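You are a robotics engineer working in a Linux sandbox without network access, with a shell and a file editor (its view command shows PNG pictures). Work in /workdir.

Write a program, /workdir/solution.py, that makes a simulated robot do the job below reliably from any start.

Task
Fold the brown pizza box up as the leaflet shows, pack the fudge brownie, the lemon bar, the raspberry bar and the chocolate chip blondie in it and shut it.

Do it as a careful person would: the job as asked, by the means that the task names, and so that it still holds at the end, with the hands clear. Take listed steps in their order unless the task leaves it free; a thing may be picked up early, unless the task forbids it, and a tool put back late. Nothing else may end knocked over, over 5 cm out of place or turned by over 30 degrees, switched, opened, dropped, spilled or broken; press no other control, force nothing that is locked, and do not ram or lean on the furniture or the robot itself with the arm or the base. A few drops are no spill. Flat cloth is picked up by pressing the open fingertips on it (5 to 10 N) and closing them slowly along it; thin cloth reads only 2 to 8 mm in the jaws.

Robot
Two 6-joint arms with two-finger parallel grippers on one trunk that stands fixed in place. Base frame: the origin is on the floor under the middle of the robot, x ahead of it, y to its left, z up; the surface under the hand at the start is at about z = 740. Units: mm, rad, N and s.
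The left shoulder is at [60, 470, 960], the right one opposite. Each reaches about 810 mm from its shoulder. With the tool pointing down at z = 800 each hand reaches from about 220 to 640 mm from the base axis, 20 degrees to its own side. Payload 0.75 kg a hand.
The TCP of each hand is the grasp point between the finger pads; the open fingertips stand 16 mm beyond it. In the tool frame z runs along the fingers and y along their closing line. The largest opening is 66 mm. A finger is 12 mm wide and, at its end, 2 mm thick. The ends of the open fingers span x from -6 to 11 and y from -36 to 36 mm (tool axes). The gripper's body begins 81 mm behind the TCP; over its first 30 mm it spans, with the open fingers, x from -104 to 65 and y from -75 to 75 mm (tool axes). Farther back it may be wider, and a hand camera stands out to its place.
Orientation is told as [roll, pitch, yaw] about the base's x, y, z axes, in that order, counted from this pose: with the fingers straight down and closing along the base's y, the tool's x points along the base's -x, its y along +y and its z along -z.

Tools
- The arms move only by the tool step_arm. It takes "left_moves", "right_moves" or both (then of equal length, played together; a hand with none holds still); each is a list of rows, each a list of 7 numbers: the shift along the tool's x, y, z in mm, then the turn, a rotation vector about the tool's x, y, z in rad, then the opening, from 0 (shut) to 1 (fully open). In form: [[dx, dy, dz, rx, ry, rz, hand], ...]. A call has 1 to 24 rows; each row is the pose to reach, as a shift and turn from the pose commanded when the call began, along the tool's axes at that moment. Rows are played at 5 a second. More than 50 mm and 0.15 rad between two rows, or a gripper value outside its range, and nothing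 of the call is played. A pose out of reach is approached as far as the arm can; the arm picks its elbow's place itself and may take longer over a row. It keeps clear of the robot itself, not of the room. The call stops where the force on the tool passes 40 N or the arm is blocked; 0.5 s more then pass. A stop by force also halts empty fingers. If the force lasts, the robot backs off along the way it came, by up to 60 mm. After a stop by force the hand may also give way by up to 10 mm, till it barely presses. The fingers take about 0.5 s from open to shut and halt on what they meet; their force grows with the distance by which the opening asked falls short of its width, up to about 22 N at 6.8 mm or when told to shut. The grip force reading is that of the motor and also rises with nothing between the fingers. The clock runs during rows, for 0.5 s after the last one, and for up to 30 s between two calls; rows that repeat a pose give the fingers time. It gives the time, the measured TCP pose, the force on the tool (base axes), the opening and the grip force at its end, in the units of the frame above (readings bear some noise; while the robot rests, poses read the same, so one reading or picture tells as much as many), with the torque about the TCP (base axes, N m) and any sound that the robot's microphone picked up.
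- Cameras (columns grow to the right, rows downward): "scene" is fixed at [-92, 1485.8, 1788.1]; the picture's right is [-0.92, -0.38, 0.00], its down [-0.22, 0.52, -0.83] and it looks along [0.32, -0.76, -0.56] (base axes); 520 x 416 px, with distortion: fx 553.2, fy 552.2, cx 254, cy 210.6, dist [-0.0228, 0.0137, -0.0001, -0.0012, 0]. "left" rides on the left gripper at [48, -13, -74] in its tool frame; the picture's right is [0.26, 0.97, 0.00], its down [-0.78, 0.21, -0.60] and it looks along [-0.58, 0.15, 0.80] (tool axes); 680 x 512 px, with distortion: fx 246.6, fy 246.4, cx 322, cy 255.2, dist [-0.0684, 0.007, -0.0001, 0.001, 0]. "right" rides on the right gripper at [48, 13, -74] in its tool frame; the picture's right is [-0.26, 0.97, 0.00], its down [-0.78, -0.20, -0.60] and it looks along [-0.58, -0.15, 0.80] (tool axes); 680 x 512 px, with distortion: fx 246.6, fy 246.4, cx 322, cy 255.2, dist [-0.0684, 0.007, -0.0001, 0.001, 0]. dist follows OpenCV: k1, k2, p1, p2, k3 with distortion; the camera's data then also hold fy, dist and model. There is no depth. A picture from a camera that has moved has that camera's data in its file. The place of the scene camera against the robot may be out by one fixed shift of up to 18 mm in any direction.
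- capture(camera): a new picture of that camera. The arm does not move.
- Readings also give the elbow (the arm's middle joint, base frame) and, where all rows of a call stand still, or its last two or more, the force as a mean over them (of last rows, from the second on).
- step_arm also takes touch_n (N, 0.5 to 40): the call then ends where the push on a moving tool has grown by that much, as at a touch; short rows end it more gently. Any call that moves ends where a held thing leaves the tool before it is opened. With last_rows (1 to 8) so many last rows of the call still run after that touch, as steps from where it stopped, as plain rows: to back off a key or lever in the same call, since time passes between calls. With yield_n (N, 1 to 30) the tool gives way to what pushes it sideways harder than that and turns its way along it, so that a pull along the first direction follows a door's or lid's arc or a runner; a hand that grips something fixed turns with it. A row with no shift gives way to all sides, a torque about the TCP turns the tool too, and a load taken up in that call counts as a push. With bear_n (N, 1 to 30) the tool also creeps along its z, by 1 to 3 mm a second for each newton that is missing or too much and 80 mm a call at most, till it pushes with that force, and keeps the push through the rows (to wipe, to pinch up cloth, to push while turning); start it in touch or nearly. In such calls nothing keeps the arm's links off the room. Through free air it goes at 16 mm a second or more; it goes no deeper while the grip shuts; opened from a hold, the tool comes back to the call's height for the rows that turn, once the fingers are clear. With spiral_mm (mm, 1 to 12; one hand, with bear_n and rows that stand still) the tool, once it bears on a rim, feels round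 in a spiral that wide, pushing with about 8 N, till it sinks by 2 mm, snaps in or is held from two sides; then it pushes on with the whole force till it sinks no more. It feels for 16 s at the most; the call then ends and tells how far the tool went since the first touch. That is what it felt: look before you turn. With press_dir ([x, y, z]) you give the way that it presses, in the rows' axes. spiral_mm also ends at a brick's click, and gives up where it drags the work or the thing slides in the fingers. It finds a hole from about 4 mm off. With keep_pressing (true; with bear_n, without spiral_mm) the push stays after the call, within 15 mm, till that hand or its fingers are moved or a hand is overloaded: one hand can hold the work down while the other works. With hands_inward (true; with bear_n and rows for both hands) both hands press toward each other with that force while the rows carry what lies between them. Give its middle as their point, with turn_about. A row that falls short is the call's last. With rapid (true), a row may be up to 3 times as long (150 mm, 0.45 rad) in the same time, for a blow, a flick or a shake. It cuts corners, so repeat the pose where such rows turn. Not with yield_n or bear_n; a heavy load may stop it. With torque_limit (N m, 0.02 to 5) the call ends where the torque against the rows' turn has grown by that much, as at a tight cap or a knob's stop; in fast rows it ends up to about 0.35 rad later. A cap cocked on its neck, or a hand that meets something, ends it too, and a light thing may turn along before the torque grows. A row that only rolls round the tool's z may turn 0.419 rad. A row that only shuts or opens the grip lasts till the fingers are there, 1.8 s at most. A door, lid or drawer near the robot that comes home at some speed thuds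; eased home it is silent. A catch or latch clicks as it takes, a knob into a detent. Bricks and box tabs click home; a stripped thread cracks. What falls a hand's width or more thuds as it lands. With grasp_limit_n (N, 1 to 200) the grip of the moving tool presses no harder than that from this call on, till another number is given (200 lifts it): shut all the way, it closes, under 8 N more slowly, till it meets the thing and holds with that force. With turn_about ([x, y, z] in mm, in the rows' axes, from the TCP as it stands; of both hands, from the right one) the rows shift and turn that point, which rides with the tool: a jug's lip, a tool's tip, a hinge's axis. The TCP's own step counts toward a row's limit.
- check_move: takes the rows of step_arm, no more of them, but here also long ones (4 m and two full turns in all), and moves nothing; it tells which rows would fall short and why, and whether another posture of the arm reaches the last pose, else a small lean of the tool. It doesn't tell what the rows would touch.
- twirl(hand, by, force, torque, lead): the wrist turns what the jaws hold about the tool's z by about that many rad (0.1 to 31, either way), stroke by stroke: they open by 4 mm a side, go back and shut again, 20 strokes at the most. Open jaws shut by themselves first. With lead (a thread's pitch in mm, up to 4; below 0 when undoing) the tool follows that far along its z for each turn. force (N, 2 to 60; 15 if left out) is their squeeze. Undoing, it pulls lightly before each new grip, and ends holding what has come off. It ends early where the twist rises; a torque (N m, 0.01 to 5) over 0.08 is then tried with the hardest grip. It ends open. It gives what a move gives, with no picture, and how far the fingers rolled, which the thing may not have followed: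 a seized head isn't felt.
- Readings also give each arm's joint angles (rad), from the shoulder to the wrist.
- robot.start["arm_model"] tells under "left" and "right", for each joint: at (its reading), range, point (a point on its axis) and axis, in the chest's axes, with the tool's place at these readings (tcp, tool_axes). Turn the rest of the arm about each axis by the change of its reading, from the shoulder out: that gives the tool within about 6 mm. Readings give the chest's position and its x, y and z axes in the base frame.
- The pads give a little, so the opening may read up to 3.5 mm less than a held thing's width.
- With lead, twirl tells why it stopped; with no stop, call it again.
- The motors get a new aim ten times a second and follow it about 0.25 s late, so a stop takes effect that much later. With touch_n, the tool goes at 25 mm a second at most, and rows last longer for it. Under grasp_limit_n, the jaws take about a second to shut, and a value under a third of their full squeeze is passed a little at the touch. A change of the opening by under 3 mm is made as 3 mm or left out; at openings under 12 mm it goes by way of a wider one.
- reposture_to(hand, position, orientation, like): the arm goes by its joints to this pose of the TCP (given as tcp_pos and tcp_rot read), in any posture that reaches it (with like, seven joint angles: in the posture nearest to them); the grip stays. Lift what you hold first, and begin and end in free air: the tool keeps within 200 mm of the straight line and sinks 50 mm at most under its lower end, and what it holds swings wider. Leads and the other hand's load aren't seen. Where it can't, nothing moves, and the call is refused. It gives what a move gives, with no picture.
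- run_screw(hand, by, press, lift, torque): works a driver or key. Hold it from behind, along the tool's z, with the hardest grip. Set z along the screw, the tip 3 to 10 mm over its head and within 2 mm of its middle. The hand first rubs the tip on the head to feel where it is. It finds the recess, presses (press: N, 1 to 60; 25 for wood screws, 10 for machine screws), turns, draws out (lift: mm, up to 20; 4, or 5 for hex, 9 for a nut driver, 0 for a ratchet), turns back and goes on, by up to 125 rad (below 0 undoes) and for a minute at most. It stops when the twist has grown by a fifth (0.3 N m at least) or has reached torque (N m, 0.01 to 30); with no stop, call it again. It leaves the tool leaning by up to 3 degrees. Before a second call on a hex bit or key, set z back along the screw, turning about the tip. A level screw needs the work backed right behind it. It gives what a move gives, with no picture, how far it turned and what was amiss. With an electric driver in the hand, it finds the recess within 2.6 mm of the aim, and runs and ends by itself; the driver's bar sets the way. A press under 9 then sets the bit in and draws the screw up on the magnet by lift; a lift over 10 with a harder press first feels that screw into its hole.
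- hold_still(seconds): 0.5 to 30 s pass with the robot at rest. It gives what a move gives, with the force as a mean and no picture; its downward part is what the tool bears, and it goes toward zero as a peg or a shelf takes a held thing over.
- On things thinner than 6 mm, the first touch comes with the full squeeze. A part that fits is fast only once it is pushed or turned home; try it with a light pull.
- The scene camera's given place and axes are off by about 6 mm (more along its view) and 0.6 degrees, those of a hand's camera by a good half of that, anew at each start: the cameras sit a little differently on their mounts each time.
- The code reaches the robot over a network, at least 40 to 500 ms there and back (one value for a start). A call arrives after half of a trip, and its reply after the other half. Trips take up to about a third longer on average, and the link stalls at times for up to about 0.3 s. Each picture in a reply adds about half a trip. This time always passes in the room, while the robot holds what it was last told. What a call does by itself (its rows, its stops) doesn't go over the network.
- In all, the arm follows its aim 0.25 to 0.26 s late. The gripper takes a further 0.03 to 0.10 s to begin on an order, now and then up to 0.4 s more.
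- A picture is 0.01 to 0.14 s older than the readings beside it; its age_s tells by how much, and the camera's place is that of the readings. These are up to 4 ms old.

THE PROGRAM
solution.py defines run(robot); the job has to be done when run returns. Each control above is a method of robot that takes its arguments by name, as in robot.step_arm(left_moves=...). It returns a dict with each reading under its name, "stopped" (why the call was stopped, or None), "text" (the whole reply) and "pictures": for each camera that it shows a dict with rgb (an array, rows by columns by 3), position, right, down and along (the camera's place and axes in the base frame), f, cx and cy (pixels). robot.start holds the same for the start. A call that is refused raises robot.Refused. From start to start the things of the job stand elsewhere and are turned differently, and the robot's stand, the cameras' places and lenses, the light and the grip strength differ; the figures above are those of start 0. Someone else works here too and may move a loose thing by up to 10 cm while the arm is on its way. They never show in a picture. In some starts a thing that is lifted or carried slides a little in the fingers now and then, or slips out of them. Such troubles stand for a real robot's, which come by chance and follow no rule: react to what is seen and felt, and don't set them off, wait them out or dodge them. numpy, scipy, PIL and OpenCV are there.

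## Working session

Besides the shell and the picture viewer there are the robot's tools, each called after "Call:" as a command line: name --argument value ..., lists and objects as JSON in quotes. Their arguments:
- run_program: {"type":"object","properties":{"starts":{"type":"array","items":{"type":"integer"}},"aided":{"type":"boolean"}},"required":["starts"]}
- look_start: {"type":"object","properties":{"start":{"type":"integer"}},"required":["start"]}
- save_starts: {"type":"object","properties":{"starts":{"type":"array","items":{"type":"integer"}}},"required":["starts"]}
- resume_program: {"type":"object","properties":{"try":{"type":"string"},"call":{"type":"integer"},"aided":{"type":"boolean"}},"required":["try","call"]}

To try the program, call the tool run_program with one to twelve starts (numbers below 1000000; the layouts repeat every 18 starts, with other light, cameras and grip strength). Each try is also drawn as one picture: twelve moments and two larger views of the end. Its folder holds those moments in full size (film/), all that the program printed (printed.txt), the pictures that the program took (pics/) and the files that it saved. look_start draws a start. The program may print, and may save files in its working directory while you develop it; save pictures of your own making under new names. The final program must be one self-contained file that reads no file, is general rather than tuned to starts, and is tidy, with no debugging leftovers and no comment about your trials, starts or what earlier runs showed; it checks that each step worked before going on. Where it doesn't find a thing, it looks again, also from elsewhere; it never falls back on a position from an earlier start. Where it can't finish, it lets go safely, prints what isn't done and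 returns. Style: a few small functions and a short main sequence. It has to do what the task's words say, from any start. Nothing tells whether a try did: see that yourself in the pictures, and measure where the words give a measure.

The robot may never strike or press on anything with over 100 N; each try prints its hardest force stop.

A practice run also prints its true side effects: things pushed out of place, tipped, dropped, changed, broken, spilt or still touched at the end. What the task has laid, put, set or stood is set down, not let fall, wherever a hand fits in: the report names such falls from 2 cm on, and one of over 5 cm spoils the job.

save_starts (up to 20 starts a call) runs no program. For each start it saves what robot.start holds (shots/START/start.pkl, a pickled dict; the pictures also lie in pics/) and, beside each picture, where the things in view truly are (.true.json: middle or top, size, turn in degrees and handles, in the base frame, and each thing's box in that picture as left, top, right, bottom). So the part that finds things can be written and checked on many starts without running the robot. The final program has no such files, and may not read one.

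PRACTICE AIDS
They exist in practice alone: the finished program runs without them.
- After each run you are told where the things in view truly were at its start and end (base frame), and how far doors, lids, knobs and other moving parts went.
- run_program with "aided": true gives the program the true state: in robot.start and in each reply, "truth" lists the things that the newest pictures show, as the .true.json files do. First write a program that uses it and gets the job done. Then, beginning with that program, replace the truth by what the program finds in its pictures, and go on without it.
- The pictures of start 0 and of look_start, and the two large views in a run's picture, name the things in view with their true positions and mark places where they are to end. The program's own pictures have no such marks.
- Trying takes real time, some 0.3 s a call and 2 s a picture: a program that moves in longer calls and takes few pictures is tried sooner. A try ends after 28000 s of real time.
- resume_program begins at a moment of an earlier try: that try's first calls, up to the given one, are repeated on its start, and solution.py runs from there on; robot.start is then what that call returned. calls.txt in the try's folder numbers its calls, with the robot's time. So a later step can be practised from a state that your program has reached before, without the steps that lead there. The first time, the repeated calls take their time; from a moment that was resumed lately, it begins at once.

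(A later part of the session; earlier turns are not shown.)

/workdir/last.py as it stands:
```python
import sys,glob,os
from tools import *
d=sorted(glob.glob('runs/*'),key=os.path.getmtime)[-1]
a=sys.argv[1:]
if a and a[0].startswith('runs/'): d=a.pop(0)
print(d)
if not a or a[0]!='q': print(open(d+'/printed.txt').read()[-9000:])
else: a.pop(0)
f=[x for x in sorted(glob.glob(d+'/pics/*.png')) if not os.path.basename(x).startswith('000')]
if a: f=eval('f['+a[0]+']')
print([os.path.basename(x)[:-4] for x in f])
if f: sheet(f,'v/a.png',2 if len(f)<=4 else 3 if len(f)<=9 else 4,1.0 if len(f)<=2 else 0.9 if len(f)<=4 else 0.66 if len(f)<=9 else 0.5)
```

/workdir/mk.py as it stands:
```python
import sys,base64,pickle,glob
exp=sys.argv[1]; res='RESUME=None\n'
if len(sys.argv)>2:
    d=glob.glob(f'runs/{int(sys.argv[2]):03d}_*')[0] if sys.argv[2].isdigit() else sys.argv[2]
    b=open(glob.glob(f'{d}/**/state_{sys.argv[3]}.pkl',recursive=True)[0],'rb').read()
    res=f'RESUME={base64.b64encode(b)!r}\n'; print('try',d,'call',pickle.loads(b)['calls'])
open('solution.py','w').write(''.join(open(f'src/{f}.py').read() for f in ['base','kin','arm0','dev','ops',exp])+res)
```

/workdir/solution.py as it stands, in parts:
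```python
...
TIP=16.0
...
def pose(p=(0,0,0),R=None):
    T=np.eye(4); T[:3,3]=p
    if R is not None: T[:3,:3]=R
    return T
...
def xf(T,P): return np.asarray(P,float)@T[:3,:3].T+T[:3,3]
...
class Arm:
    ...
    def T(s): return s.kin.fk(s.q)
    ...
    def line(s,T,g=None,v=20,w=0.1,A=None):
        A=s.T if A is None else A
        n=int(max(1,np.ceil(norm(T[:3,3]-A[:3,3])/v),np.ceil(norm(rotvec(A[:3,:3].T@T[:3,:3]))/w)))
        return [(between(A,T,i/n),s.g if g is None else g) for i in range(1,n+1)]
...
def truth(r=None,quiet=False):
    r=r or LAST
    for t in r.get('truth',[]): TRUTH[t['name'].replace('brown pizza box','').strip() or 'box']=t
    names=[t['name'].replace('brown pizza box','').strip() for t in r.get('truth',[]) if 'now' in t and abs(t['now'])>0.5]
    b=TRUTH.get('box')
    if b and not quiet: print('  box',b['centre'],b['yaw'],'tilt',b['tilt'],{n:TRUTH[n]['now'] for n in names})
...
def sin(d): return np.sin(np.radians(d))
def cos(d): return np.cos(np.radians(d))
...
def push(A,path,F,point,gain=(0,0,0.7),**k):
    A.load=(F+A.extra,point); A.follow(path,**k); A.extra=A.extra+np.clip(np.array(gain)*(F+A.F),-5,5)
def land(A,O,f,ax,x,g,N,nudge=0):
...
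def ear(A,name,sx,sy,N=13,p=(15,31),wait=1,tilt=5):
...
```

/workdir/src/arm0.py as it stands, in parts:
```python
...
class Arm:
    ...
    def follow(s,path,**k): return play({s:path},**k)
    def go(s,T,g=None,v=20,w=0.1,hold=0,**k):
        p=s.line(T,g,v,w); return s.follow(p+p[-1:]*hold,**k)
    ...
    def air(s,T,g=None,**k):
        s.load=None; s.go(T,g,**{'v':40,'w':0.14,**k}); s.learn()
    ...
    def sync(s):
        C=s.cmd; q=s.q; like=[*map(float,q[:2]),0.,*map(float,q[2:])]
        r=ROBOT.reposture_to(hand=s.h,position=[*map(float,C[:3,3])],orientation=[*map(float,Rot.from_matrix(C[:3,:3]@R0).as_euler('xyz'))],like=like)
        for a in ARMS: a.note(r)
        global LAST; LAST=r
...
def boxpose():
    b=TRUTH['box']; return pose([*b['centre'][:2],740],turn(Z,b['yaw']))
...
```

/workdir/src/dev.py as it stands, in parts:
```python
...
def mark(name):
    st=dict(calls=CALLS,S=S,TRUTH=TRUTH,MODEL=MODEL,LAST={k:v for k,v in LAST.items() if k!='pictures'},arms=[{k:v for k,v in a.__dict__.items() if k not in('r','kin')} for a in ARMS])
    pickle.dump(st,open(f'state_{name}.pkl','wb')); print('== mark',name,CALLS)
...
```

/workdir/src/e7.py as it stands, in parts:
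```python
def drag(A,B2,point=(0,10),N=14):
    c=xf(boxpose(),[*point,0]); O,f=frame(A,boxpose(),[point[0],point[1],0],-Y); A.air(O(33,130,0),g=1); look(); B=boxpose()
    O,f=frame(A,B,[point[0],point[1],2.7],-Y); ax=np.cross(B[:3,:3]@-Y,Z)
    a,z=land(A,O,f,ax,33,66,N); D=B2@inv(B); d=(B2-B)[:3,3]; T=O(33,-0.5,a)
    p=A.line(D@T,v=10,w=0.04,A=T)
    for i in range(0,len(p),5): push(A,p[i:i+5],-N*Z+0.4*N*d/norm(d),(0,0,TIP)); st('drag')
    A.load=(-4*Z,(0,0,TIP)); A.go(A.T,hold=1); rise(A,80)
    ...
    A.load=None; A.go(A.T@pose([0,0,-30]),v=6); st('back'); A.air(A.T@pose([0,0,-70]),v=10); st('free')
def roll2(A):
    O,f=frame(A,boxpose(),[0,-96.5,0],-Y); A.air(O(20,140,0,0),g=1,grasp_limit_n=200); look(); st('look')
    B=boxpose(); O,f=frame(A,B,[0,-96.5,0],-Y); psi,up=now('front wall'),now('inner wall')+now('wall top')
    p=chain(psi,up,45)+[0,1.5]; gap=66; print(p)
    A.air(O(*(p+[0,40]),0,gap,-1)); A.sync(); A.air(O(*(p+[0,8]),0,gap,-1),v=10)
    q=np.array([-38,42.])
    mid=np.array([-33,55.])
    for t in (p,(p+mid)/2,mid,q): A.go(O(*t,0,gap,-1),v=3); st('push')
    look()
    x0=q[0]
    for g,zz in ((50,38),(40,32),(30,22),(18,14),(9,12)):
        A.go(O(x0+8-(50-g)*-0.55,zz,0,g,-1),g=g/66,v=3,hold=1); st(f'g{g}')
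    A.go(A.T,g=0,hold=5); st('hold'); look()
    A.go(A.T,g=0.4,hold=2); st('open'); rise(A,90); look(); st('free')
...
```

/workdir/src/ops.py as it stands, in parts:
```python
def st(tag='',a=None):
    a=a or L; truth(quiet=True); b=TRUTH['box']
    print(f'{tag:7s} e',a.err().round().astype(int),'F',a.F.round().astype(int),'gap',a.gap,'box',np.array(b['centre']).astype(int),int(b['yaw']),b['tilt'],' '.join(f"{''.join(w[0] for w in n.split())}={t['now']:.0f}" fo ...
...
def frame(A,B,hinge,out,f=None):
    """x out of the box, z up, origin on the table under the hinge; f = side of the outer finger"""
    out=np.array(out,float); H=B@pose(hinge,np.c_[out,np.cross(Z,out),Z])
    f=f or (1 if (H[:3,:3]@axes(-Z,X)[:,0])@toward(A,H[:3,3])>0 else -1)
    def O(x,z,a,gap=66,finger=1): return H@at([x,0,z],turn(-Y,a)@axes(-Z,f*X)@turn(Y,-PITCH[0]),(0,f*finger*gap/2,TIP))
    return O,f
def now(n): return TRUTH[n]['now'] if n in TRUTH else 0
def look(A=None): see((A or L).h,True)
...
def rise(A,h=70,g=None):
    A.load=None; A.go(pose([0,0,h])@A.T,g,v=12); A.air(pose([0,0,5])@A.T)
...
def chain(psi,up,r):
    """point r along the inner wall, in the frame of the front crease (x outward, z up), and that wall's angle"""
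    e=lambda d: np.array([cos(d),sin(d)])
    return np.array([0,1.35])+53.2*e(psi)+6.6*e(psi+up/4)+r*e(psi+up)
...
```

Call:
resume_program --try "runs/051_start0" --call 249 --aided true

```text
start 0: the program ran to its end; ended at 707 s after 94 calls; force stops 2, the hardest at 46 N; side effects: shoe basket was pushed out of place; picture: runs/052_start0/film.png
truly, at the start (base frame, mm): brown pizza box middle [458.0, 199.0, 741.0], turned 17.0 degrees; fudge brownie middle [595.0, -283.0, 754.0], turned 74.0 degrees; brown pizza box inside top [457.0, 201.0, 743.0], turned 17.0 degrees; lemon bar middle [619.0, -213.0, 754.0], turned 72.0 degrees; raspberry bar middle [491.0, -247.0, 754.0], turned 70.0 degrees; chocolate chip blondie middle [515.0, -177.0, 754.0], turned 68.0 degrees; brown pizza box left front ear middle [380.0, 48.0, 741.0], turned to -0.0 degrees (shut 90.0, open 0.0); brown pizza box left side middle [345.0, 165.0, 741.0], turned to 0.0 degrees (shut 90.0, open 0.0); brown pizza box front wall middle [493.0, 81.0, 741.0], turned to -0.0 degrees (shut 90.0, open 0.0); brown pizza box left back ear middle [309.0, 282.0, 741.0], turned to 0.0 degrees (shut 90.0, open 0.0); brown pizza box wall top middle [502.0, 52.0, 741.0], turned to -0.0 degrees (shut 90.0, open 0.0); brown pizza box inner wall middle [510.0, 24.0, 741.0], turned to -0.0 degrees (shut 90.0, open 0.0); air vent middle [360.0, -395.0, 751.0], turned -90.0 degrees; bottle collar middle [450.0, -395.0, 752.0], turned -90.0 degrees; small baking sheet middle [555.0, -230.0, 746.0], turned 71.0 degrees; brown pizza box back wall middle [422.0, 317.0, 741.0], turned to -0.0 degrees (shut 90.0, open 0.0)
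truly, at the end (base frame, mm): brown pizza box middle [414.0, 207.0, 742.0], turned -6.0 degrees; fudge brownie middle [595.0, -283.0, 754.0], turned 74.0 degrees; brown pizza box inside top [414.0, 209.0, 743.0], turned -6.0 degrees; lemon bar middle [619.0, -213.0, 754.0], turned 72.0 degrees; raspberry bar middle [491.0, -247.0, 754.0], turned 70.0 degrees; chocolate chip blondie middle [515.0, -177.0, 754.0], turned 68.0 degrees; brown pizza box inner wall middle [404.0, 103.0, 800.0], turned to 93.4 degrees (shut 90.0, open 0.0); brown pizza box wall top middle [401.0, 80.0, 788.0], turned to 12.4 degrees (shut 90.0, open 0.0); brown pizza box front wall middle [403.0, 96.0, 763.0], turned to 55.5 degrees (shut 90.0, open 0.0); brown pizza box right front ear middle [471.0, 103.0, 772.0], turned to 81.6 degrees (shut 90.0, open 0.0); brown pizza box left front ear middle [338.0, 118.0, 772.0], turned to 85.1 degrees (shut 90.0, open 0.0); brown pizza box right side middle [509.0, 198.0, 768.0], turned to 80.9 degrees (shut 90.0, open 0.0); brown pizza box left side middle [318.0, 216.0, 768.0], turned to 80.8 degrees (shut 90.0, open 0.0); air vent middle [360.0, -395.0, 751.0], turned -90.0 degrees; brown pizza box back wall middle [426.0, 330.0, 741.0], turned to -0.0 degrees (shut 90.0, open 0.0); brown pizza box right back ear middle [521.0, 319.0, 768.0], turned to -1.1 degrees (shut 90.0, open 0.0)
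truly, parts that move: brown pizza box left front ear turns from 90 (shut) to 0 (open) degrees: -0 at the start, -0 to 138.5 on the way, 85.1 at the end; brown pizza box left side turns from 90 (shut) to 0 (open) degrees: 0 at the start, 0 to 92.8 on the way, 80.8 at the end; brown pizza box front wall turns from 90 (shut) to 0 (open) degrees: -0 at the start, -0.1 to 95.8 on the way, 55.5 at the end; brown pizza box left back ear turns from 90 (shut) to 0 (open) degrees: 0 at the start, -1.2 to 0 on the way, -1.1 at the end; brown pizza box wall top turns from 90 (shut) to 0 (open) degrees: -0 at the start, -0.4 to 25.4 on the way, 12.4 at the end; brown pizza box inner wall turns from 90 (shut) to 0 (open) degrees: -0 at the start, -0 to 154.6 on the way, 93.4 at the end; brown pizza box back wall turns from 90 (shut) to 0 (open) degrees: -0 at the start, -0 to 0.1 on the way, -0 at the end; brown pizza box right front ear turns from 90 (shut) to 0 (open) degrees: 80.1 at the start, 79.4 to 137.7 on the way, 81.6 at the end
69 rs=75 rbe=-1 rfe=116
dwell   e [ 0 -1  1] F [ 2 -9 27] gap 37.1 box [404 208 741] -6 0 lfe=117 ls=74 fw=95 lbe=-1 wt=11 iw=69 rs=75 rbe=-1 rfe=116
open    e [-2  1  2] F [-2  1  4] gap 65.3 box [404 211 742] -6 0 lfe=85 ls=75 fw=55 lbe=-1 wt=11 iw=76 rs=75 rbe=-1 rfe=80
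back    e [ 0  1 -2] F [ 3 -3 -3] gap 65.7 box [403 212 742] -6 0 lfe=85 ls=75 fw=55 lbe=-1 wt=11 iw=76 rs=75 rbe=-1 rfe=80
free    e [0 0 0] F [ 4 -2 -3] gap 65.7 box [403 212 742] -6 0 lfe=85 ls=75 fw=55 lbe=-1 wt=11 iw=76 rs=75 rbe=-1 rfe=80
== mark p2 322
look    e [0 0 0] F [-3  3 -1] gap 65.7 box [403 212 742] -6 0 lfe=85 ls=75 fw=55 lbe=-1 wt=11 iw=76 rs=75 rbe=-1 rfe=80
[-3.5 81. ]
push    e [-1  1 -1] F [0 0 1] gap 65.7 box [403 212 742] -6 0 lfe=85 ls=75 fw=55 lbe=-1 wt=11 iw=78 rs=75 rbe=-1 rfe=80
push    e [ 0 -2  3] F [ 2 -4  1] gap 65.7 box [404 213 741] -6 0 lfe=85 ls=75 fw=58 lbe=-1 wt=11 iw=91 rs=75 rbe=-1 rfe=83
push    e [ 1 -3 11] F [ 1 -2  6] gap 66.0 box [405 212 741] -6 0 lfe=102 ls=76 fw=71 lbe=-1 wt=11 iw=91 rs=76 rbe=-1 rfe=102
push    e [ 4  2 10] F [ 0  3 14] gap 66.0 box [407 201 741] -6 0 lfe=137 ls=89 fw=91 lbe=-1 wt=11 iw=90 rs=89 rbe=-1 rfe=136
g50     e [ 5  1 13] F [-1  3 21] gap 51.1 box [407 193 741] -6 0 lfe=138 ls=91 fw=92 lbe=-1 wt=11 iw=90 rs=90 rbe=-1 rfe=138
g40     e [ 5  1 18] F [-5  9 28] gap 49.3 box [407 192 741] -6 0 lfe=138 ls=91 fw=92 lbe=-1 wt=6 iw=96 rs=91 rbe=-1 rfe=137
g30     e [ 7 -1 28] F [-7 10 34] gap 49.0 box [409 189 741] -6 0 lfe=138 ls=92 fw=92 lbe=-1 wt=6 iw=97 rs=92 rbe=-1 rfe=137
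   ! ['stopped in row 4 (left hand): the force on the tool passed its limit at 46 N (the readings are from after the stop); the commanded pose is now the measured one']
g18     e [0 0 0] F [-4  3 16] gap 59.1 box [410 187 741] -6 0 lfe=138 ls=93 fw=91 lbe=-1 wt=9 iw=95 rs=93 rbe=-1 rfe=138
   ! ['stopped in row 15 (left hand): the force on the tool passed its limit at 43 N (the readings are from after the stop); the commanded pose is now the measured one']
g9      e [0 0 0] F [ 1 -2  8] gap 12.5 box [412 198 742] -6 0 lfe=132 ls=91 fw=88 lbe=-1 wt=13 iw=92 rs=82 rbe=-1 rfe=89
hold    e [1 0 3] F [0 0 0] gap 0.0 box [413 201 742] -5 0 lfe=85 ls=81 fw=63 lbe=-1 wt=12 iw=93 rs=81 rbe=-1 rfe=84
open    e [ 1 -1  4] F [ 1 -1 -1] gap 25.9 box [414 207 742] -6 0 lfe=87 ls=81 fw=65 lbe=-1 wt=12 iw=94 rs=81 rbe=-1 rfe=87
free    e [0 0 0] F [ 0  0 -3] gap 26.0 box [414 207 742] -6 0 lfe=85 ls=81 fw=56 lbe=-1 wt=12 iw=93 rs=81 rbe=-1 rfe=82
== mark ro 343
```

```bash
cd /workdir && head -24 runs/052*/printed.txt | cut -c1-200; python last.py q "-4:"
```

```text
drag    e [1 4 1] F [-4  9 17] gap 66.0 box [406 179 741] -4 0 lfe=84 ls=71 lbe=-1 wt=12 iw=92 rs=70 rbe=-1 rfe=80
drag    e [1 2 1] F [-3  8 13] gap 66.0 box [406 170 741] -4 0 lfe=84 ls=71 lbe=-1 wt=12 iw=92 rs=70 rbe=-1 rfe=80
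== mark dr 274
look    e [0 0 0] F [-4  4  0] gap 65.9 box [406 169 741] -4 0 lfe=84 ls=71 lbe=-1 wt=12 iw=92 rs=70 rbe=-1 rfe=80
  pinch a-2:0,g65,F16/25 a12:15,g64,F14/27 a24:28,g63,F15/29 a36:40,g62,F13/25 a48:52,g60,F10/28 rest 22.0
== mark p1 298
look    e [0 0 0] F [-4  4 -1] gap 66.0 box [405 197 742] -5 0 lfe=85 ls=71 fw=22 lbe=-1 wt=12 iw=92 rs=70 rbe=-1 rfe=80
-2      e [ 0 -2  0] F [  4 -12  25] gap 62.6 box [405 201 741] -5 0 lfe=85 ls=71 fw=26 lbe=-1 wt=12 iw=92 rs=70 rbe=-1 rfe=80
14      e [-1 -3  1] F [  5 -13  27] gap 55.1 box [404 204 741] -5 0 lfe=85 ls=71 fw=53 lbe=-1 wt=12 iw=90 rs=70 rbe=-1 rfe=81
26      e [ 0 -3  1] F [  3 -13  25] gap 43.7 box [404 205 741] -5 0 lfe=98 ls=71 fw=78 lbe=-1 wt=12 iw=78 rs=70 rbe=-1 rfe=98
38      e [ 0 -1  1] F [ 2 -9 27] gap 37.1 box [404 208 741] -6 0 lfe=117 ls=74 fw=95 lbe=-1 wt=11 iw=69 rs=75 rbe=-1 rfe=116
dwell   e [ 0 -1  1] F [ 2 -9 27] gap 37.1 box [404 208 741] -6 0 lfe=117 ls=74 fw=95 lbe=-1 wt=11 iw=69 rs=75 rbe=-1 rfe=116
open    e [-2  1  2] F [-2  1  4] gap 65.3 box [404 211 742] -6 0 lfe=85 ls=75 fw=55 lbe=-1 wt=11 iw=76 rs=75 rbe=-1 rfe=80
back    e [ 0  1 -2] F [ 3 -3 -3] gap 65.7 box [403 212 742] -6 0 lfe=85 ls=75 fw=55 lbe=-1 wt=11 iw=76 rs=75 rbe=-1 rfe=80
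free    e [0 0 0] F [ 4 -2 -3] gap 65.7 box [403 212 742] -6 0 lfe=85 ls=75 fw=55 lbe=-1 wt=11 iw=76 rs=75 rbe=-1 rfe=80
== mark p2 322
look    e [0 0 0] F [-3  3 -1] gap 65.7 box [403 212 742] -6 0 lfe=85 ls=75 fw=55 lbe=-1 wt=11 iw=76 rs=75 rbe=-1 rfe=80
[-3.5 81. ]
push    e [-1  1 -1] F [0 0 1] gap 65.7 box [403 212 742] -6 0 lfe=85 ls=75 fw=55 lbe=-1 wt=11 iw=78 rs=75 rbe=-1 rfe=80
push    e [ 0 -2  3] F [ 2 -4  1] gap 65.7 box [404 213 741] -6 0 lfe=85 ls=75 fw=58 lbe=-1 wt=11 iw=91 rs=75 rbe=-1 rfe=83
push    e [ 1 -3 11] F [ 1 -2  6] gap 66.0 box [405 212 741] -6 0 lfe=102 ls=76 fw=71 lbe=-1 wt=11 iw=91 rs=76 rbe=-1 rfe=102
push    e [ 4  2 10] F [ 0  3 14] gap 66.0 box [407 201 741] -6 0 lfe=137 ls=89 fw=91 lbe=-1 wt=11 iw=90 rs=89 rbe=-1 rfe=136
g50     e [ 5  1 13] F [-1  3 21] gap 51.1 box [407 193 741] -6 0 lfe=138 ls=91 fw=92 lbe=-1 wt=11 iw=90 rs=90 rbe=-1 rfe=138
g40     e [ 5  1 18] F [-5  9 28] gap 49.3 box [407 192 741] -6 0 lfe=138 ls=91 fw=92 lbe=-1 wt=6 iw=96 rs=91 rbe=-1 rfe=137
runs/052_start0
['369_left', '377_left', '384_left', '389_left']
```

View /workdir/v/a.png

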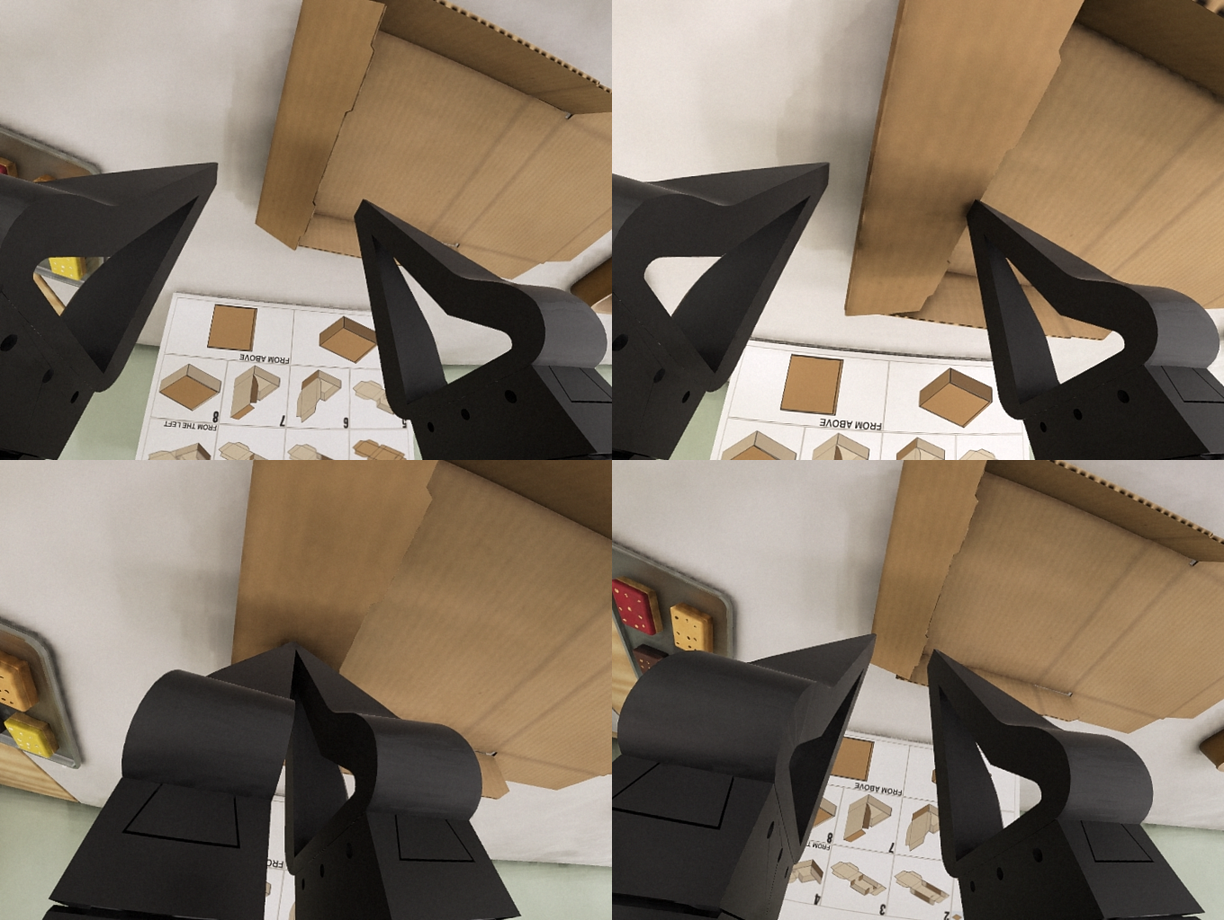

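```bash
cd /workdir
python - <<'E'
s=open('/workdir/src/e7.py').read()
i=s.index('def roll2')
open('/workdir/src/ops.py','a').write(s[:i])
E
cat > src/e8.py <<'E'
def roll3(A):
    O,f=frame(A,boxpose(),[0,-96.5,0],-Y); A.air(O(20,140,0,0),g=1,grasp_limit_n=200); look(); st('look')
    B=boxpose(); O,f=frame(A,B,[0,-96.5,0],-Y); psi,up=now('front wall'),now('inner wall')+now('wall top')
    p=chain(psi,up,44)+[0,1.5]; print(p)
    A.air(O(*(p+[0,40]),-15,50,-1),g=50/66); A.sync(); A.air(O(*(p+[0,6]),-15,50,-1),v=10)
    k0=(*(p+[0,3]),-15,50)
    for k1 in [(*p,-15,50),(-33,62,-15,47),(-49,54,-10,46),(-55,44,-5,45),(-56,36,0,42),(-51,28,0,35),(-44,22,0,27),(-36,18,0,18),(-28,16,0,9)]:
        A.follow([(O(x,z,a,g,-1),g/66) for x,z,a,g in np.linspace(k0,k1,6)[1:]]); k0=k1; st(f'{k1[1]:.0f}')
        if A.F[2]>18: print('blocked'); break
    A.go(A.T,g=0,hold=5); st('hold'); look()
    A.go(A.T,g=0.4,hold=2); st('open'); rise(A,90); look(); st('free')
def main():
    roll3(L); mark('ro')
E
python mk.py e8 52 ro
```

```text
try runs/052_start0 call 343
```

Call:
resume_program --try "runs/052_start0" --call 343 --aided true

```text
start 0: the program ran to its end; ended at 740 s after 17 calls; force stops 2, the hardest at 46 N; side effects: shoe basket was pushed out of place; picture: runs/053_start0/film.png
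truly, at the start (base frame, mm): brown pizza box middle [458.0, 199.0, 741.0], turned 17.0 degrees; fudge brownie middle [595.0, -283.0, 754.0], turned 74.0 degrees; brown pizza box inside top [457.0, 201.0, 743.0], turned 17.0 degrees; lemon bar middle [619.0, -213.0, 754.0], turned 72.0 degrees; raspberry bar middle [491.0, -247.0, 754.0], turned 70.0 degrees; chocolate chip blondie middle [515.0, -177.0, 754.0], turned 68.0 degrees; brown pizza box left front ear middle [380.0, 48.0, 741.0], turned to -0.0 degrees (shut 90.0, open 0.0); brown pizza box left side middle [345.0, 165.0, 741.0], turned to 0.0 degrees (shut 90.0, open 0.0); brown pizza box front wall middle [493.0, 81.0, 741.0], turned to -0.0 degrees (shut 90.0, open 0.0); brown pizza box left back ear middle [309.0, 282.0, 741.0], turned to 0.0 degrees (shut 90.0, open 0.0); brown pizza box wall top middle [502.0, 52.0, 741.0], turned to -0.0 degrees (shut 90.0, open 0.0); brown pizza box inner wall middle [510.0, 24.0, 741.0], turned to -0.0 degrees (shut 90.0, open 0.0); air vent middle [360.0, -395.0, 751.0], turned -90.0 degrees; bottle collar middle [450.0, -395.0, 752.0], turned -90.0 degrees; small baking sheet middle [555.0, -230.0, 746.0], turned 71.0 degrees; brown pizza box back wall middle [422.0, 317.0, 741.0], turned to -0.0 degrees (shut 90.0, open 0.0)
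truly, at the end (base frame, mm): brown pizza box middle [425.0, 265.0, 742.0], turned -5.0 degrees; fudge brownie middle [595.0, -283.0, 754.0], turned 74.0 degrees; brown pizza box inside top [425.0, 267.0, 743.0], turned -5.0 degrees; lemon bar middle [619.0, -213.0, 754.0], turned 72.0 degrees; raspberry bar middle [491.0, -247.0, 754.0], turned 70.0 degrees; chocolate chip blondie middle [515.0, -177.0, 754.0], turned 68.0 degrees; brown pizza box inner wall middle [415.0, 161.0, 800.0], turned to 93.4 degrees (shut 90.0, open 0.0); brown pizza box wall top middle [413.0, 138.0, 788.0], turned to 12.4 degrees (shut 90.0, open 0.0); brown pizza box front wall middle [415.0, 154.0, 763.0], turned to 55.5 degrees (shut 90.0, open 0.0); brown pizza box left front ear middle [350.0, 176.0, 772.0], turned to 85.1 degrees (shut 90.0, open 0.0); brown pizza box right front ear middle [483.0, 162.0, 772.0], turned to 81.5 degrees (shut 90.0, open 0.0); brown pizza box left side middle [329.0, 274.0, 768.0], turned to 80.8 degrees (shut 90.0, open 0.0); brown pizza box right side middle [520.0, 257.0, 768.0], turned to 81.0 degrees (shut 90.0, open 0.0); brown pizza box back wall middle [436.0, 388.0, 741.0], turned to -0.0 degrees (shut 90.0, open 0.0); brown pizza box left back ear middle [340.0, 396.0, 768.0], turned to -1.1 degrees (shut 90.0, open 0.0); air vent middle [360.0, -395.0, 751.0], turned -90.0 degrees
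truly, parts that move: brown pizza box left front ear turns from 90 (shut) to 0 (open) degrees: -0 at the start, -0 to 138.5 on the way, 85.1 at the end; brown pizza box left side turns from 90 (shut) to 0 (open) degrees: 0 at the start, 0 to 92.8 on the way, 80.8 at the end; brown pizza box front wall turns from 90 (shut) to 0 (open) degrees: -0 at the start, -0 to 95.8 on the way, 55.5 at the end; brown pizza box left back ear turns from 90 (shut) to 0 (open) degrees: 0 at the start, -1.2 to 0 on the way, -1.1 at the end; brown pizza box wall top turns from 90 (shut) to 0 (open) degrees: -0 at the start, -0 to 16.7 on the way, 12.4 at the end; brown pizza box inner wall turns from 90 (shut) to 0 (open) degrees: -0 at the start, -0 to 105.7 on the way, 93.4 at the end; brown pizza box back wall turns from 90 (shut) to 0 (open) degrees: -0 at the start, -0.2 to -0 on the way, -0 at the end; brown pizza box right front ear turns from 90 (shut) to 0 (open) degrees: 79.5 at the start, 79.4 to 137.7 on the way, 81.5 at the end
look    e [0 0 0] F [-4  4 -2] gap 66.0 box [414 207 742] -6 0 lfe=85 ls=81 fw=56 lbe=-1 wt=12 iw=93 rs=81 rbe=-1 rfe=82
[-10.6  67.3]
67      e [ 0  1 -3] F [-2  1  4] gap 50.4 box [416 205 742] -5 0 lfe=85 ls=81 fw=56 lbe=-1 wt=12 iw=97 rs=81 rbe=-1 rfe=82
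62      e [ 0 -3  2] F [ 4 -7  2] gap 47.2 box [418 220 742] -5 0 lfe=87 ls=81 fw=58 lbe=-1 wt=12 iw=96 rs=81 rbe=-1 rfe=85
54      e [ 1 -7  9] F [ 3 -6  5] gap 47.2 box [419 226 741] -5 0 lfe=95 ls=81 fw=65 lbe=-1 wt=12 iw=96 rs=81 rbe=-1 rfe=94
44      e [ 1 -8 17] F [-2 -2 13] gap 45.3 box [419 227 741] -5 0 lfe=102 ls=82 fw=70 lbe=-1 wt=12 iw=96 rs=82 rbe=-1 rfe=101
36      e [  1 -12  20] F [-1 -5 14] gap 44.4 box [419 227 741] -5 0 lfe=101 ls=88 fw=68 lbe=-1 wt=13 iw=103 rs=88 rbe=-1 rfe=98
28      e [  2 -14  27] F [-13   5  28] gap 40.5 box [420 228 742] -5 0 lfe=97 ls=91 fw=66 lbe=-1 wt=14 iw=105 rs=90 rbe=-1 rfe=94
blocked
hold    e [  2 -16  27] F [-11   3  30] gap 35.0 box [420 228 741] -5 0 lfe=95 ls=91 fw=65 lbe=-1 wt=14 iw=106 rs=90 rbe=-1 rfe=91
open    e [  2 -16  27] F [-10   2  31] gap 34.8 box [420 228 741] -5 0 lfe=94 ls=91 fw=65 lbe=-1 wt=14 iw=106 rs=90 rbe=-1 rfe=88
free    e [0 0 0] F [-1  0 -3] gap 25.9 box [425 265 742] -5 0 lfe=85 ls=81 fw=56 lbe=-1 wt=12 iw=93 rs=81 rbe=-1 rfe=82
== mark ro 360
```

```bash
cd /workdir
cat > src/ops2.py <<'E'
HOME=np.array([405.,200.])
def stroke(A,name,hinge,out,W,th,peak,w=None,wait=0,N=26,G=6,a_end=None,axial=False):
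    B=boxpose(); O,f=frame(A,B,hinge,out); o=B[:3,:3]@out; ax=np.cross(o,Z); H=B@pose(hinge,np.c_[out,np.cross(Z,out),Z])
    nudge=12 if w else 0; w=w or W*cos(th)+1.35*sin(th); b=min(66-w-3,W-3 if th>12 else 12); g=min(66,w+b+4); phi=180-peak
    a_end=a_end or (35 if b>45 else 40 if b>30 else 46)
    g_end=(b*sin(phi)+1.35*(1-cos(phi)))/sin(a_end+phi) if peak>90+a_end else (b-W*cos(phi))*cos(a_end)+W*sin(phi)*sin(a_end)+1
    a,z=land(A,O,f,ax,w-4 if nudge else g-b,g,N if th<40 else 18,nudge); log=[]; pt=(0,-30*f,TIP); shift=0
    x=xf(inv(H)@A.T,(0,-f*g/2,TIP))[0]
    def note(): truth(quiet=True); log.append(f'a{a:.0f}:{now(name):.0f},g{A.gap:.0f},F{A.F@o:.0f}/{A.F[2]:.0f}')
    folded=th>40
    if not folded:
        push(A,[(A.T,max(g_end,w+b-14)/66)]*7,-N*Z,(0,0,TIP),grasp_limit_n=G); x=xf(inv(H)@A.T,(0,-f*A.gap/2,TIP))[0]; g0=A.gap
        for a2,dx in ((a,6),(12,9),(24,8),(36,3),(a_end,2)):
            t=np.linspace(0,1,8 if a2!=a else 4)[1:]; d=A.gap
            push(A,[(O(x-dx*u,z,a+(a2-a)*u,d,-1),max(g_end,d-14)/66) for u in t],-N*Z-0.3*N*o,pt); a=a2; x-=dx; shift+=dx; note()
            if A.gap<g0-11: folded=True; break
    if folded:
        k0=np.array([a,A.gap]); k1=np.array([a_end,g_end]); km=np.array([max(a,0.8*a_end),0.75*k0[1]+0.25*g_end])
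        for k in (km,(km+k1)/2,k1):
            push(A,[(O(x,z,u,d,-1),d/66) for u,d in np.linspace(k0,k,7)[1:]],-20*Z,pt,grasp_limit_n=14); k0=k; a=k[0]; note()
        if wait: ROBOT.hold_still(seconds=wait)
    k0=np.array([a,A.gap]); k1=np.array([25,66]) if folded else np.array([a,min(66,A.gap+8)])
    A.extra[:]=0; push(A,[(O(x,z,u,d,-1),d/66) for u,d in np.linspace(k0,k1,10 if folded else 4)[1:]],-10*Z,pt); a=k1[0]; note()
    back=np.r_[HOME-B[:2,3],0]+shift*o; back*=min(1,50/norm(back))
    if norm(back)>8: push(A,A.line(pose(back)@A.T,v=7),-12*Z+5*back/norm(back),pt)
    A.load=(-3*Z,pt); A.go(A.T,hold=1); A.load=None
    if axial: A.go(A.T@pose([0,0,-30]),v=8); A.air(A.T@pose([0,0,-70]),v=14)
    else: rise(A,75)
    print('  stroke',f'b{b:.0f}',*log); st('rest')
def over(A,hinge,out):
    O,f=frame(A,boxpose(),hinge,out); A.air(O(10,115,0,0),g=1); look()
def crease(A,name,hinge,out,W,goal,peak,wait=25,extra=lambda:0):
    for i in range(9):
        over(A,hinge,out); th=now(name)+extra()
        if th>goal: return
        stroke(A,name,hinge,out,W,th,peak,wait=wait if th>40 or peak<145 else 0)
def front3(A):
    hinge=[0,-96.5,0]
    for i in range(5):
        over(A,[0,-115,0],-Y); psi=now('front wall')
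        if psi>48: return
        w=53.2*cos(psi)+max(0,6.6*cos(psi+now('wall top')))+1.35
        stroke(A,'front wall',hinge,-Y,60,psi,94,w=w,wait=25,a_end=46 if psi<15 else 38,axial=psi>15)
def roll4(A,r=44):
    O,f=frame(A,boxpose(),[0,-96.5,0],-Y); A.air(O(20,150,0,0),g=1,grasp_limit_n=200); look(); st('look')
    B=boxpose(); O,f=frame(A,B,[0,-96.5,0],-Y); psi,up=now('front wall'),now('inner wall')+now('wall top')
    p=chain(psi,up,r)+[1,1]; print(p); a=-12
    A.air(O(*(p+[10,40]),a,62,-1),g=62/66); A.sync(); A.air(O(*(p+[4,5]),a,62,-1),v=10)
    k0=(*(p+[4,5]),a,62); pt=(0,-24*f,TIP)
    keys=[(*p,a,62),(*(chain(psi+8,up+10,r)+[-4,1]),a,62),(*(chain(psi+16,up+18,r)+[-8,1]),a,60),(-46,58,a,54),(-54,50,-8,48),(-56,42,-4,45),(-55,35,0,41),(-50,28,0,34),(-43,22,0,26),(-36,18,0,18),(-28,16,0,9)]
    for i,k1 in enumerate(keys):
        A.load=(-min(i,4)*Z,pt)
        A.follow([(O(x,z,a,g,-1),g/66) for x,z,a,g in np.linspace(k0,k1,6)[1:]]); k0=k1; st(f'{k1[1]:.0f}')
        if A.F[2]>18: print('blocked'); look(); break
    else: A.go(A.T,g=0,hold=5); st('hold'); look()
    A.go(A.T,g=0.5,hold=2); st('open'); rise(A,90); look(); st('free')
E
cat > src/e9.py <<'E'
def main():
    crease(L,'left side',[-91.4,0,0],-X,53,86,162); crease(L,'right side',[91.4,0,0],X,53,86,162); mark('s')
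    ear(L,'right back ear',1,1); ear(L,'left back ear',-1,1); ear(L,'left front ear',-1,-1); ear(L,'right front ear',1,-1); mark('e')
    crease(L,'inner wall',[0,-156.3,0],-Y,52.3,74,138,extra=lambda:now('wall top')); mark('i')
    front3(L); mark('f'); roll4(L); mark('ro')
E
sed -i "s/'ops',exp/'ops','ops2',exp/" mk.py; python mk.py e9 48 r1; python -c "import ast;ast.parse(open('solution.py').read())"
```

```text
try runs/048_start0 call 140
```

Call:
resume_program --try "runs/048_start0" --call 140 --aided true

```text
start 0: the program ran to its end; ended at 1149 s after 361 calls; force stops 0; side effects: none; picture: runs/054_start0/film.png
truly, at the start (base frame, mm): brown pizza box middle [458.0, 199.0, 741.0], turned 17.0 degrees; fudge brownie middle [595.0, -283.0, 754.0], turned 74.0 degrees; brown pizza box inside top [457.0, 201.0, 743.0], turned 17.0 degrees; lemon bar middle [619.0, -213.0, 754.0], turned 72.0 degrees; raspberry bar middle [491.0, -247.0, 754.0], turned 70.0 degrees; chocolate chip blondie middle [515.0, -177.0, 754.0], turned 68.0 degrees; brown pizza box left front ear middle [380.0, 48.0, 741.0], turned to -0.0 degrees (shut 90.0, open 0.0); brown pizza box left side middle [345.0, 165.0, 741.0], turned to 0.0 degrees (shut 90.0, open 0.0); brown pizza box front wall middle [493.0, 81.0, 741.0], turned to -0.0 degrees (shut 90.0, open 0.0); brown pizza box left back ear middle [309.0, 282.0, 741.0], turned to 0.0 degrees (shut 90.0, open 0.0); brown pizza box wall top middle [502.0, 52.0, 741.0], turned to -0.0 degrees (shut 90.0, open 0.0); brown pizza box inner wall middle [510.0, 24.0, 741.0], turned to -0.0 degrees (shut 90.0, open 0.0); air vent middle [360.0, -395.0, 751.0], turned -90.0 degrees; bottle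 collar middle [450.0, -395.0, 752.0], turned -90.0 degrees; small baking sheet middle [555.0, -230.0, 746.0], turned 71.0 degrees; brown pizza box back wall middle [422.0, 317.0, 741.0], turned to -0.0 degrees (shut 90.0, open 0.0)
truly, at the end (base frame, mm): brown pizza box middle [410.0, 247.0, 742.0], turned -8.0 degrees; fudge brownie middle [595.0, -283.0, 754.0], turned 74.0 degrees; brown pizza box inside top [410.0, 249.0, 743.0], turned -8.0 degrees; lemon bar middle [619.0, -213.0, 754.0], turned 72.0 degrees; raspberry bar middle [491.0, -247.0, 754.0], turned 70.0 degrees; chocolate chip blondie middle [515.0, -177.0, 754.0], turned 68.0 degrees; brown pizza box right front ear middle [468.0, 141.0, 775.0], turned to 80.9 degrees (shut 90.0, open 0.0); brown pizza box left front ear middle [325.0, 155.0, 774.0], turned to 71.1 degrees (shut 90.0, open 0.0); brown pizza box front wall middle [393.0, 125.0, 742.0], turned to -0.0 degrees (shut 90.0, open 0.0); brown pizza box inner wall middle [387.0, 73.0, 760.0], turned to 43.5 degrees (shut 90.0, open 0.0); brown pizza box wall top middle [390.0, 95.0, 742.0], turned to 0.2 degrees (shut 90.0, open 0.0); brown pizza box right side middle [508.0, 234.0, 767.0], turned to 73.0 degrees (shut 90.0, open 0.0); brown pizza box left side middle [312.0, 260.0, 767.0], turned to 74.5 degrees (shut 90.0, open 0.0); brown pizza box right back ear middle [493.0, 334.0, 775.0], turned to 81.7 degrees (shut 90.0, open 0.0); brown pizza box left back ear middle [352.0, 359.0, 774.0], turned to 69.1 degrees (shut 90.0, open 0.0); brown pizza box back wall middle [426.0, 369.0, 741.0], turned to 0.0 degrees (shut 90.0, open 0.0)
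truly, parts that move: brown pizza box left front ear turns from 90 (shut) to 0 (open) degrees: -0 at the start, -36.4 to 138.8 on the way, 71.1 at the end; brown pizza box left side turns from 90 (shut) to 0 (open) degrees: 0 at the start, 0 to 148.7 on the way, 74.5 at the end; brown pizza box front wall turns from 90 (shut) to 0 (open) degrees: -0 at the start, -2.7 to 0.7 on the way, -0 at the end; brown pizza box left back ear turns from 90 (shut) to 0 (open) degrees: 0 at the start, -36.3 to 131.2 on the way, 69.1 at the end; brown pizza box wall top turns from 90 (shut) to 0 (open) degrees: -0 at the start, -4.7 to 14.8 on the way, 0.2 at the end; brown pizza box inner wall turns from 90 (shut) to 0 (open) degrees: -0 at the start, -0.1 to 129 on the way, 43.5 at the end; brown pizza box back wall turns from 90 (shut) to 0 (open) degrees: -0 at the start, -0.1 to 0.1 on the way, 0 at the end; brown pizza box right side turns from 90 (shut) to 0 (open) degrees: 80.8 at the start, 67.8 to 149.8 on the way, 73 at the end
t    e [0 0 0] F [-1  1 -2] gap 65.5 box [408 233 742] -6 0 lfe=71 ls=74 lbe=69 wt=1 iw=76 rs=73 rbe=82 rfe=81
  stroke b2 a-2:-0,g46,F6/26 a37:-0,g44,F1/18 a41:-0,g44,F2/18 a46:-0,g40,F4/19 a25:-0,g65,F-2/14
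rest    e [0 0 0] F [-1  0 -2] gap 66.0 box [408 230 742] -7 0 lfe=71 ls=74 lbe=69 wt=1 iw=76 rs=73 rbe=82 rfe=81
  stroke b2 a-2:-0,g44,F2/26 a12:-0,g42,F10/21 a37:-0,g42,F5/17 a41:-0,g41,F2/20 a46:-0,g41,F4/19 a25:-0,g65,F-0/8
rest    e [0 0 0] F [-1 -1 -2] gap 65.7 box [408 226 742] -7 0 lfe=71 ls=74 lbe=69 wt=1 iw=76 rs=73 rbe=82 rfe=81
  stroke b2 a-2:-0,g43,F6/22 a12:-0,g40,F11/22 a37:-0,g41,F4/19 a41:-0,g40,F5/20 a46:-0,g40,F3/21 a25:-0,g66,F-0/13
rest    e [0 0 0] F [ 0  0 -2] gap 65.6 box [409 240 742] -7 0 lfe=71 ls=74 lbe=69 wt=1 iw=48 rs=73 rbe=82 rfe=81
== mark f 479
look    e [0 0 0] F [-2  3 -1] gap 65.6 box [409 240 742] -7 0 lfe=71 ls=74 lbe=69 wt=1 iw=48 rs=73 rbe=82 rfe=81
[89.3 37.2]
37      e [ 0 -1  0] F [ 5 -8 -1] gap 61.5 box [410 245 742] -7 0 lfe=71 ls=74 lbe=69 iw=44 rs=73 rbe=82 rfe=81
53      e [-1  0 -4] F [ 4 -7 -2] gap 61.6 box [410 247 742] -8 0 lfe=71 ls=74 lbe=69 iw=44 rs=73 rbe=82 rfe=81
64      e [ 0  0 -6] F [ 3 -7 -1] gap 61.6 box [410 247 742] -8 0 lfe=71 ls=74 lbe=69 iw=44 rs=73 rbe=82 rfe=81
58      e [ 0  1 -5] F [ 4 -4 -2] gap 55.5 box [410 247 742] -8 0 lfe=71 ls=74 lbe=69 iw=44 rs=73 rbe=82 rfe=81
50      e [-1  0 -8] F [ 3 -3 -2] gap 47.7 box [410 247 742] -8 0 lfe=71 ls=74 lbe=69 iw=44 rs=73 rbe=82 rfe=81
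42      e [ 0  1 -8] F [ 3 -4 -2] gap 44.7 box [410 247 742] -8 0 lfe=71 ls=74 lbe=69 iw=44 rs=73 rbe=82 rfe=81
35      e [-1  1 -9] F [ 3 -4 -2] gap 41.7 box [410 247 742] -8 0 lfe=71 ls=74 lbe=69 iw=44 rs=73 rbe=82 rfe=81
28      e [-1  2 -6] F [-2  1  1] gap 35.8 box [410 247 742] -8 0 lfe=71 ls=74 lbe=69 iw=44 rs=73 rbe=82 rfe=81
22      e [ 0  0 -6] F [-2  2  1] gap 25.7 box [410 247 742] -8 0 lfe=71 ls=74 lbe=69 iw=44 rs=73 rbe=82 rfe=81
18      e [-1  0 -5] F [-3  3  1] gap 19.7 box [410 247 742] -8 0 lfe=71 ls=74 lbe=69 iw=44 rs=73 rbe=82 rfe=81
16      e [-1  0 -5] F [-3  2  2] gap 9.3 box [410 247 742] -8 0 lfe=71 ls=74 lbe=69 iw=44 rs=73 rbe=82 rfe=81
hold    e [ 0 -1 -5] F [-3  3  1] gap 0.0 box [410 247 742] -8 0 lfe=71 ls=74 lbe=69 iw=44 rs=73 rbe=82 rfe=81
open    e [ 0 -2 -5] F [-2  0  2] gap 33.0 box [410 247 742] -8 0 lfe=71 ls=74 lbe=69 iw=44 rs=73 rbe=82 rfe=81
free    e [0 0 0] F [ 0  0 -3] gap 33.0 box [410 247 742] -8 0 lfe=71 ls=74 lbe=69 iw=44 rs=73 rbe=82 rfe=81
== mark ro 501
```

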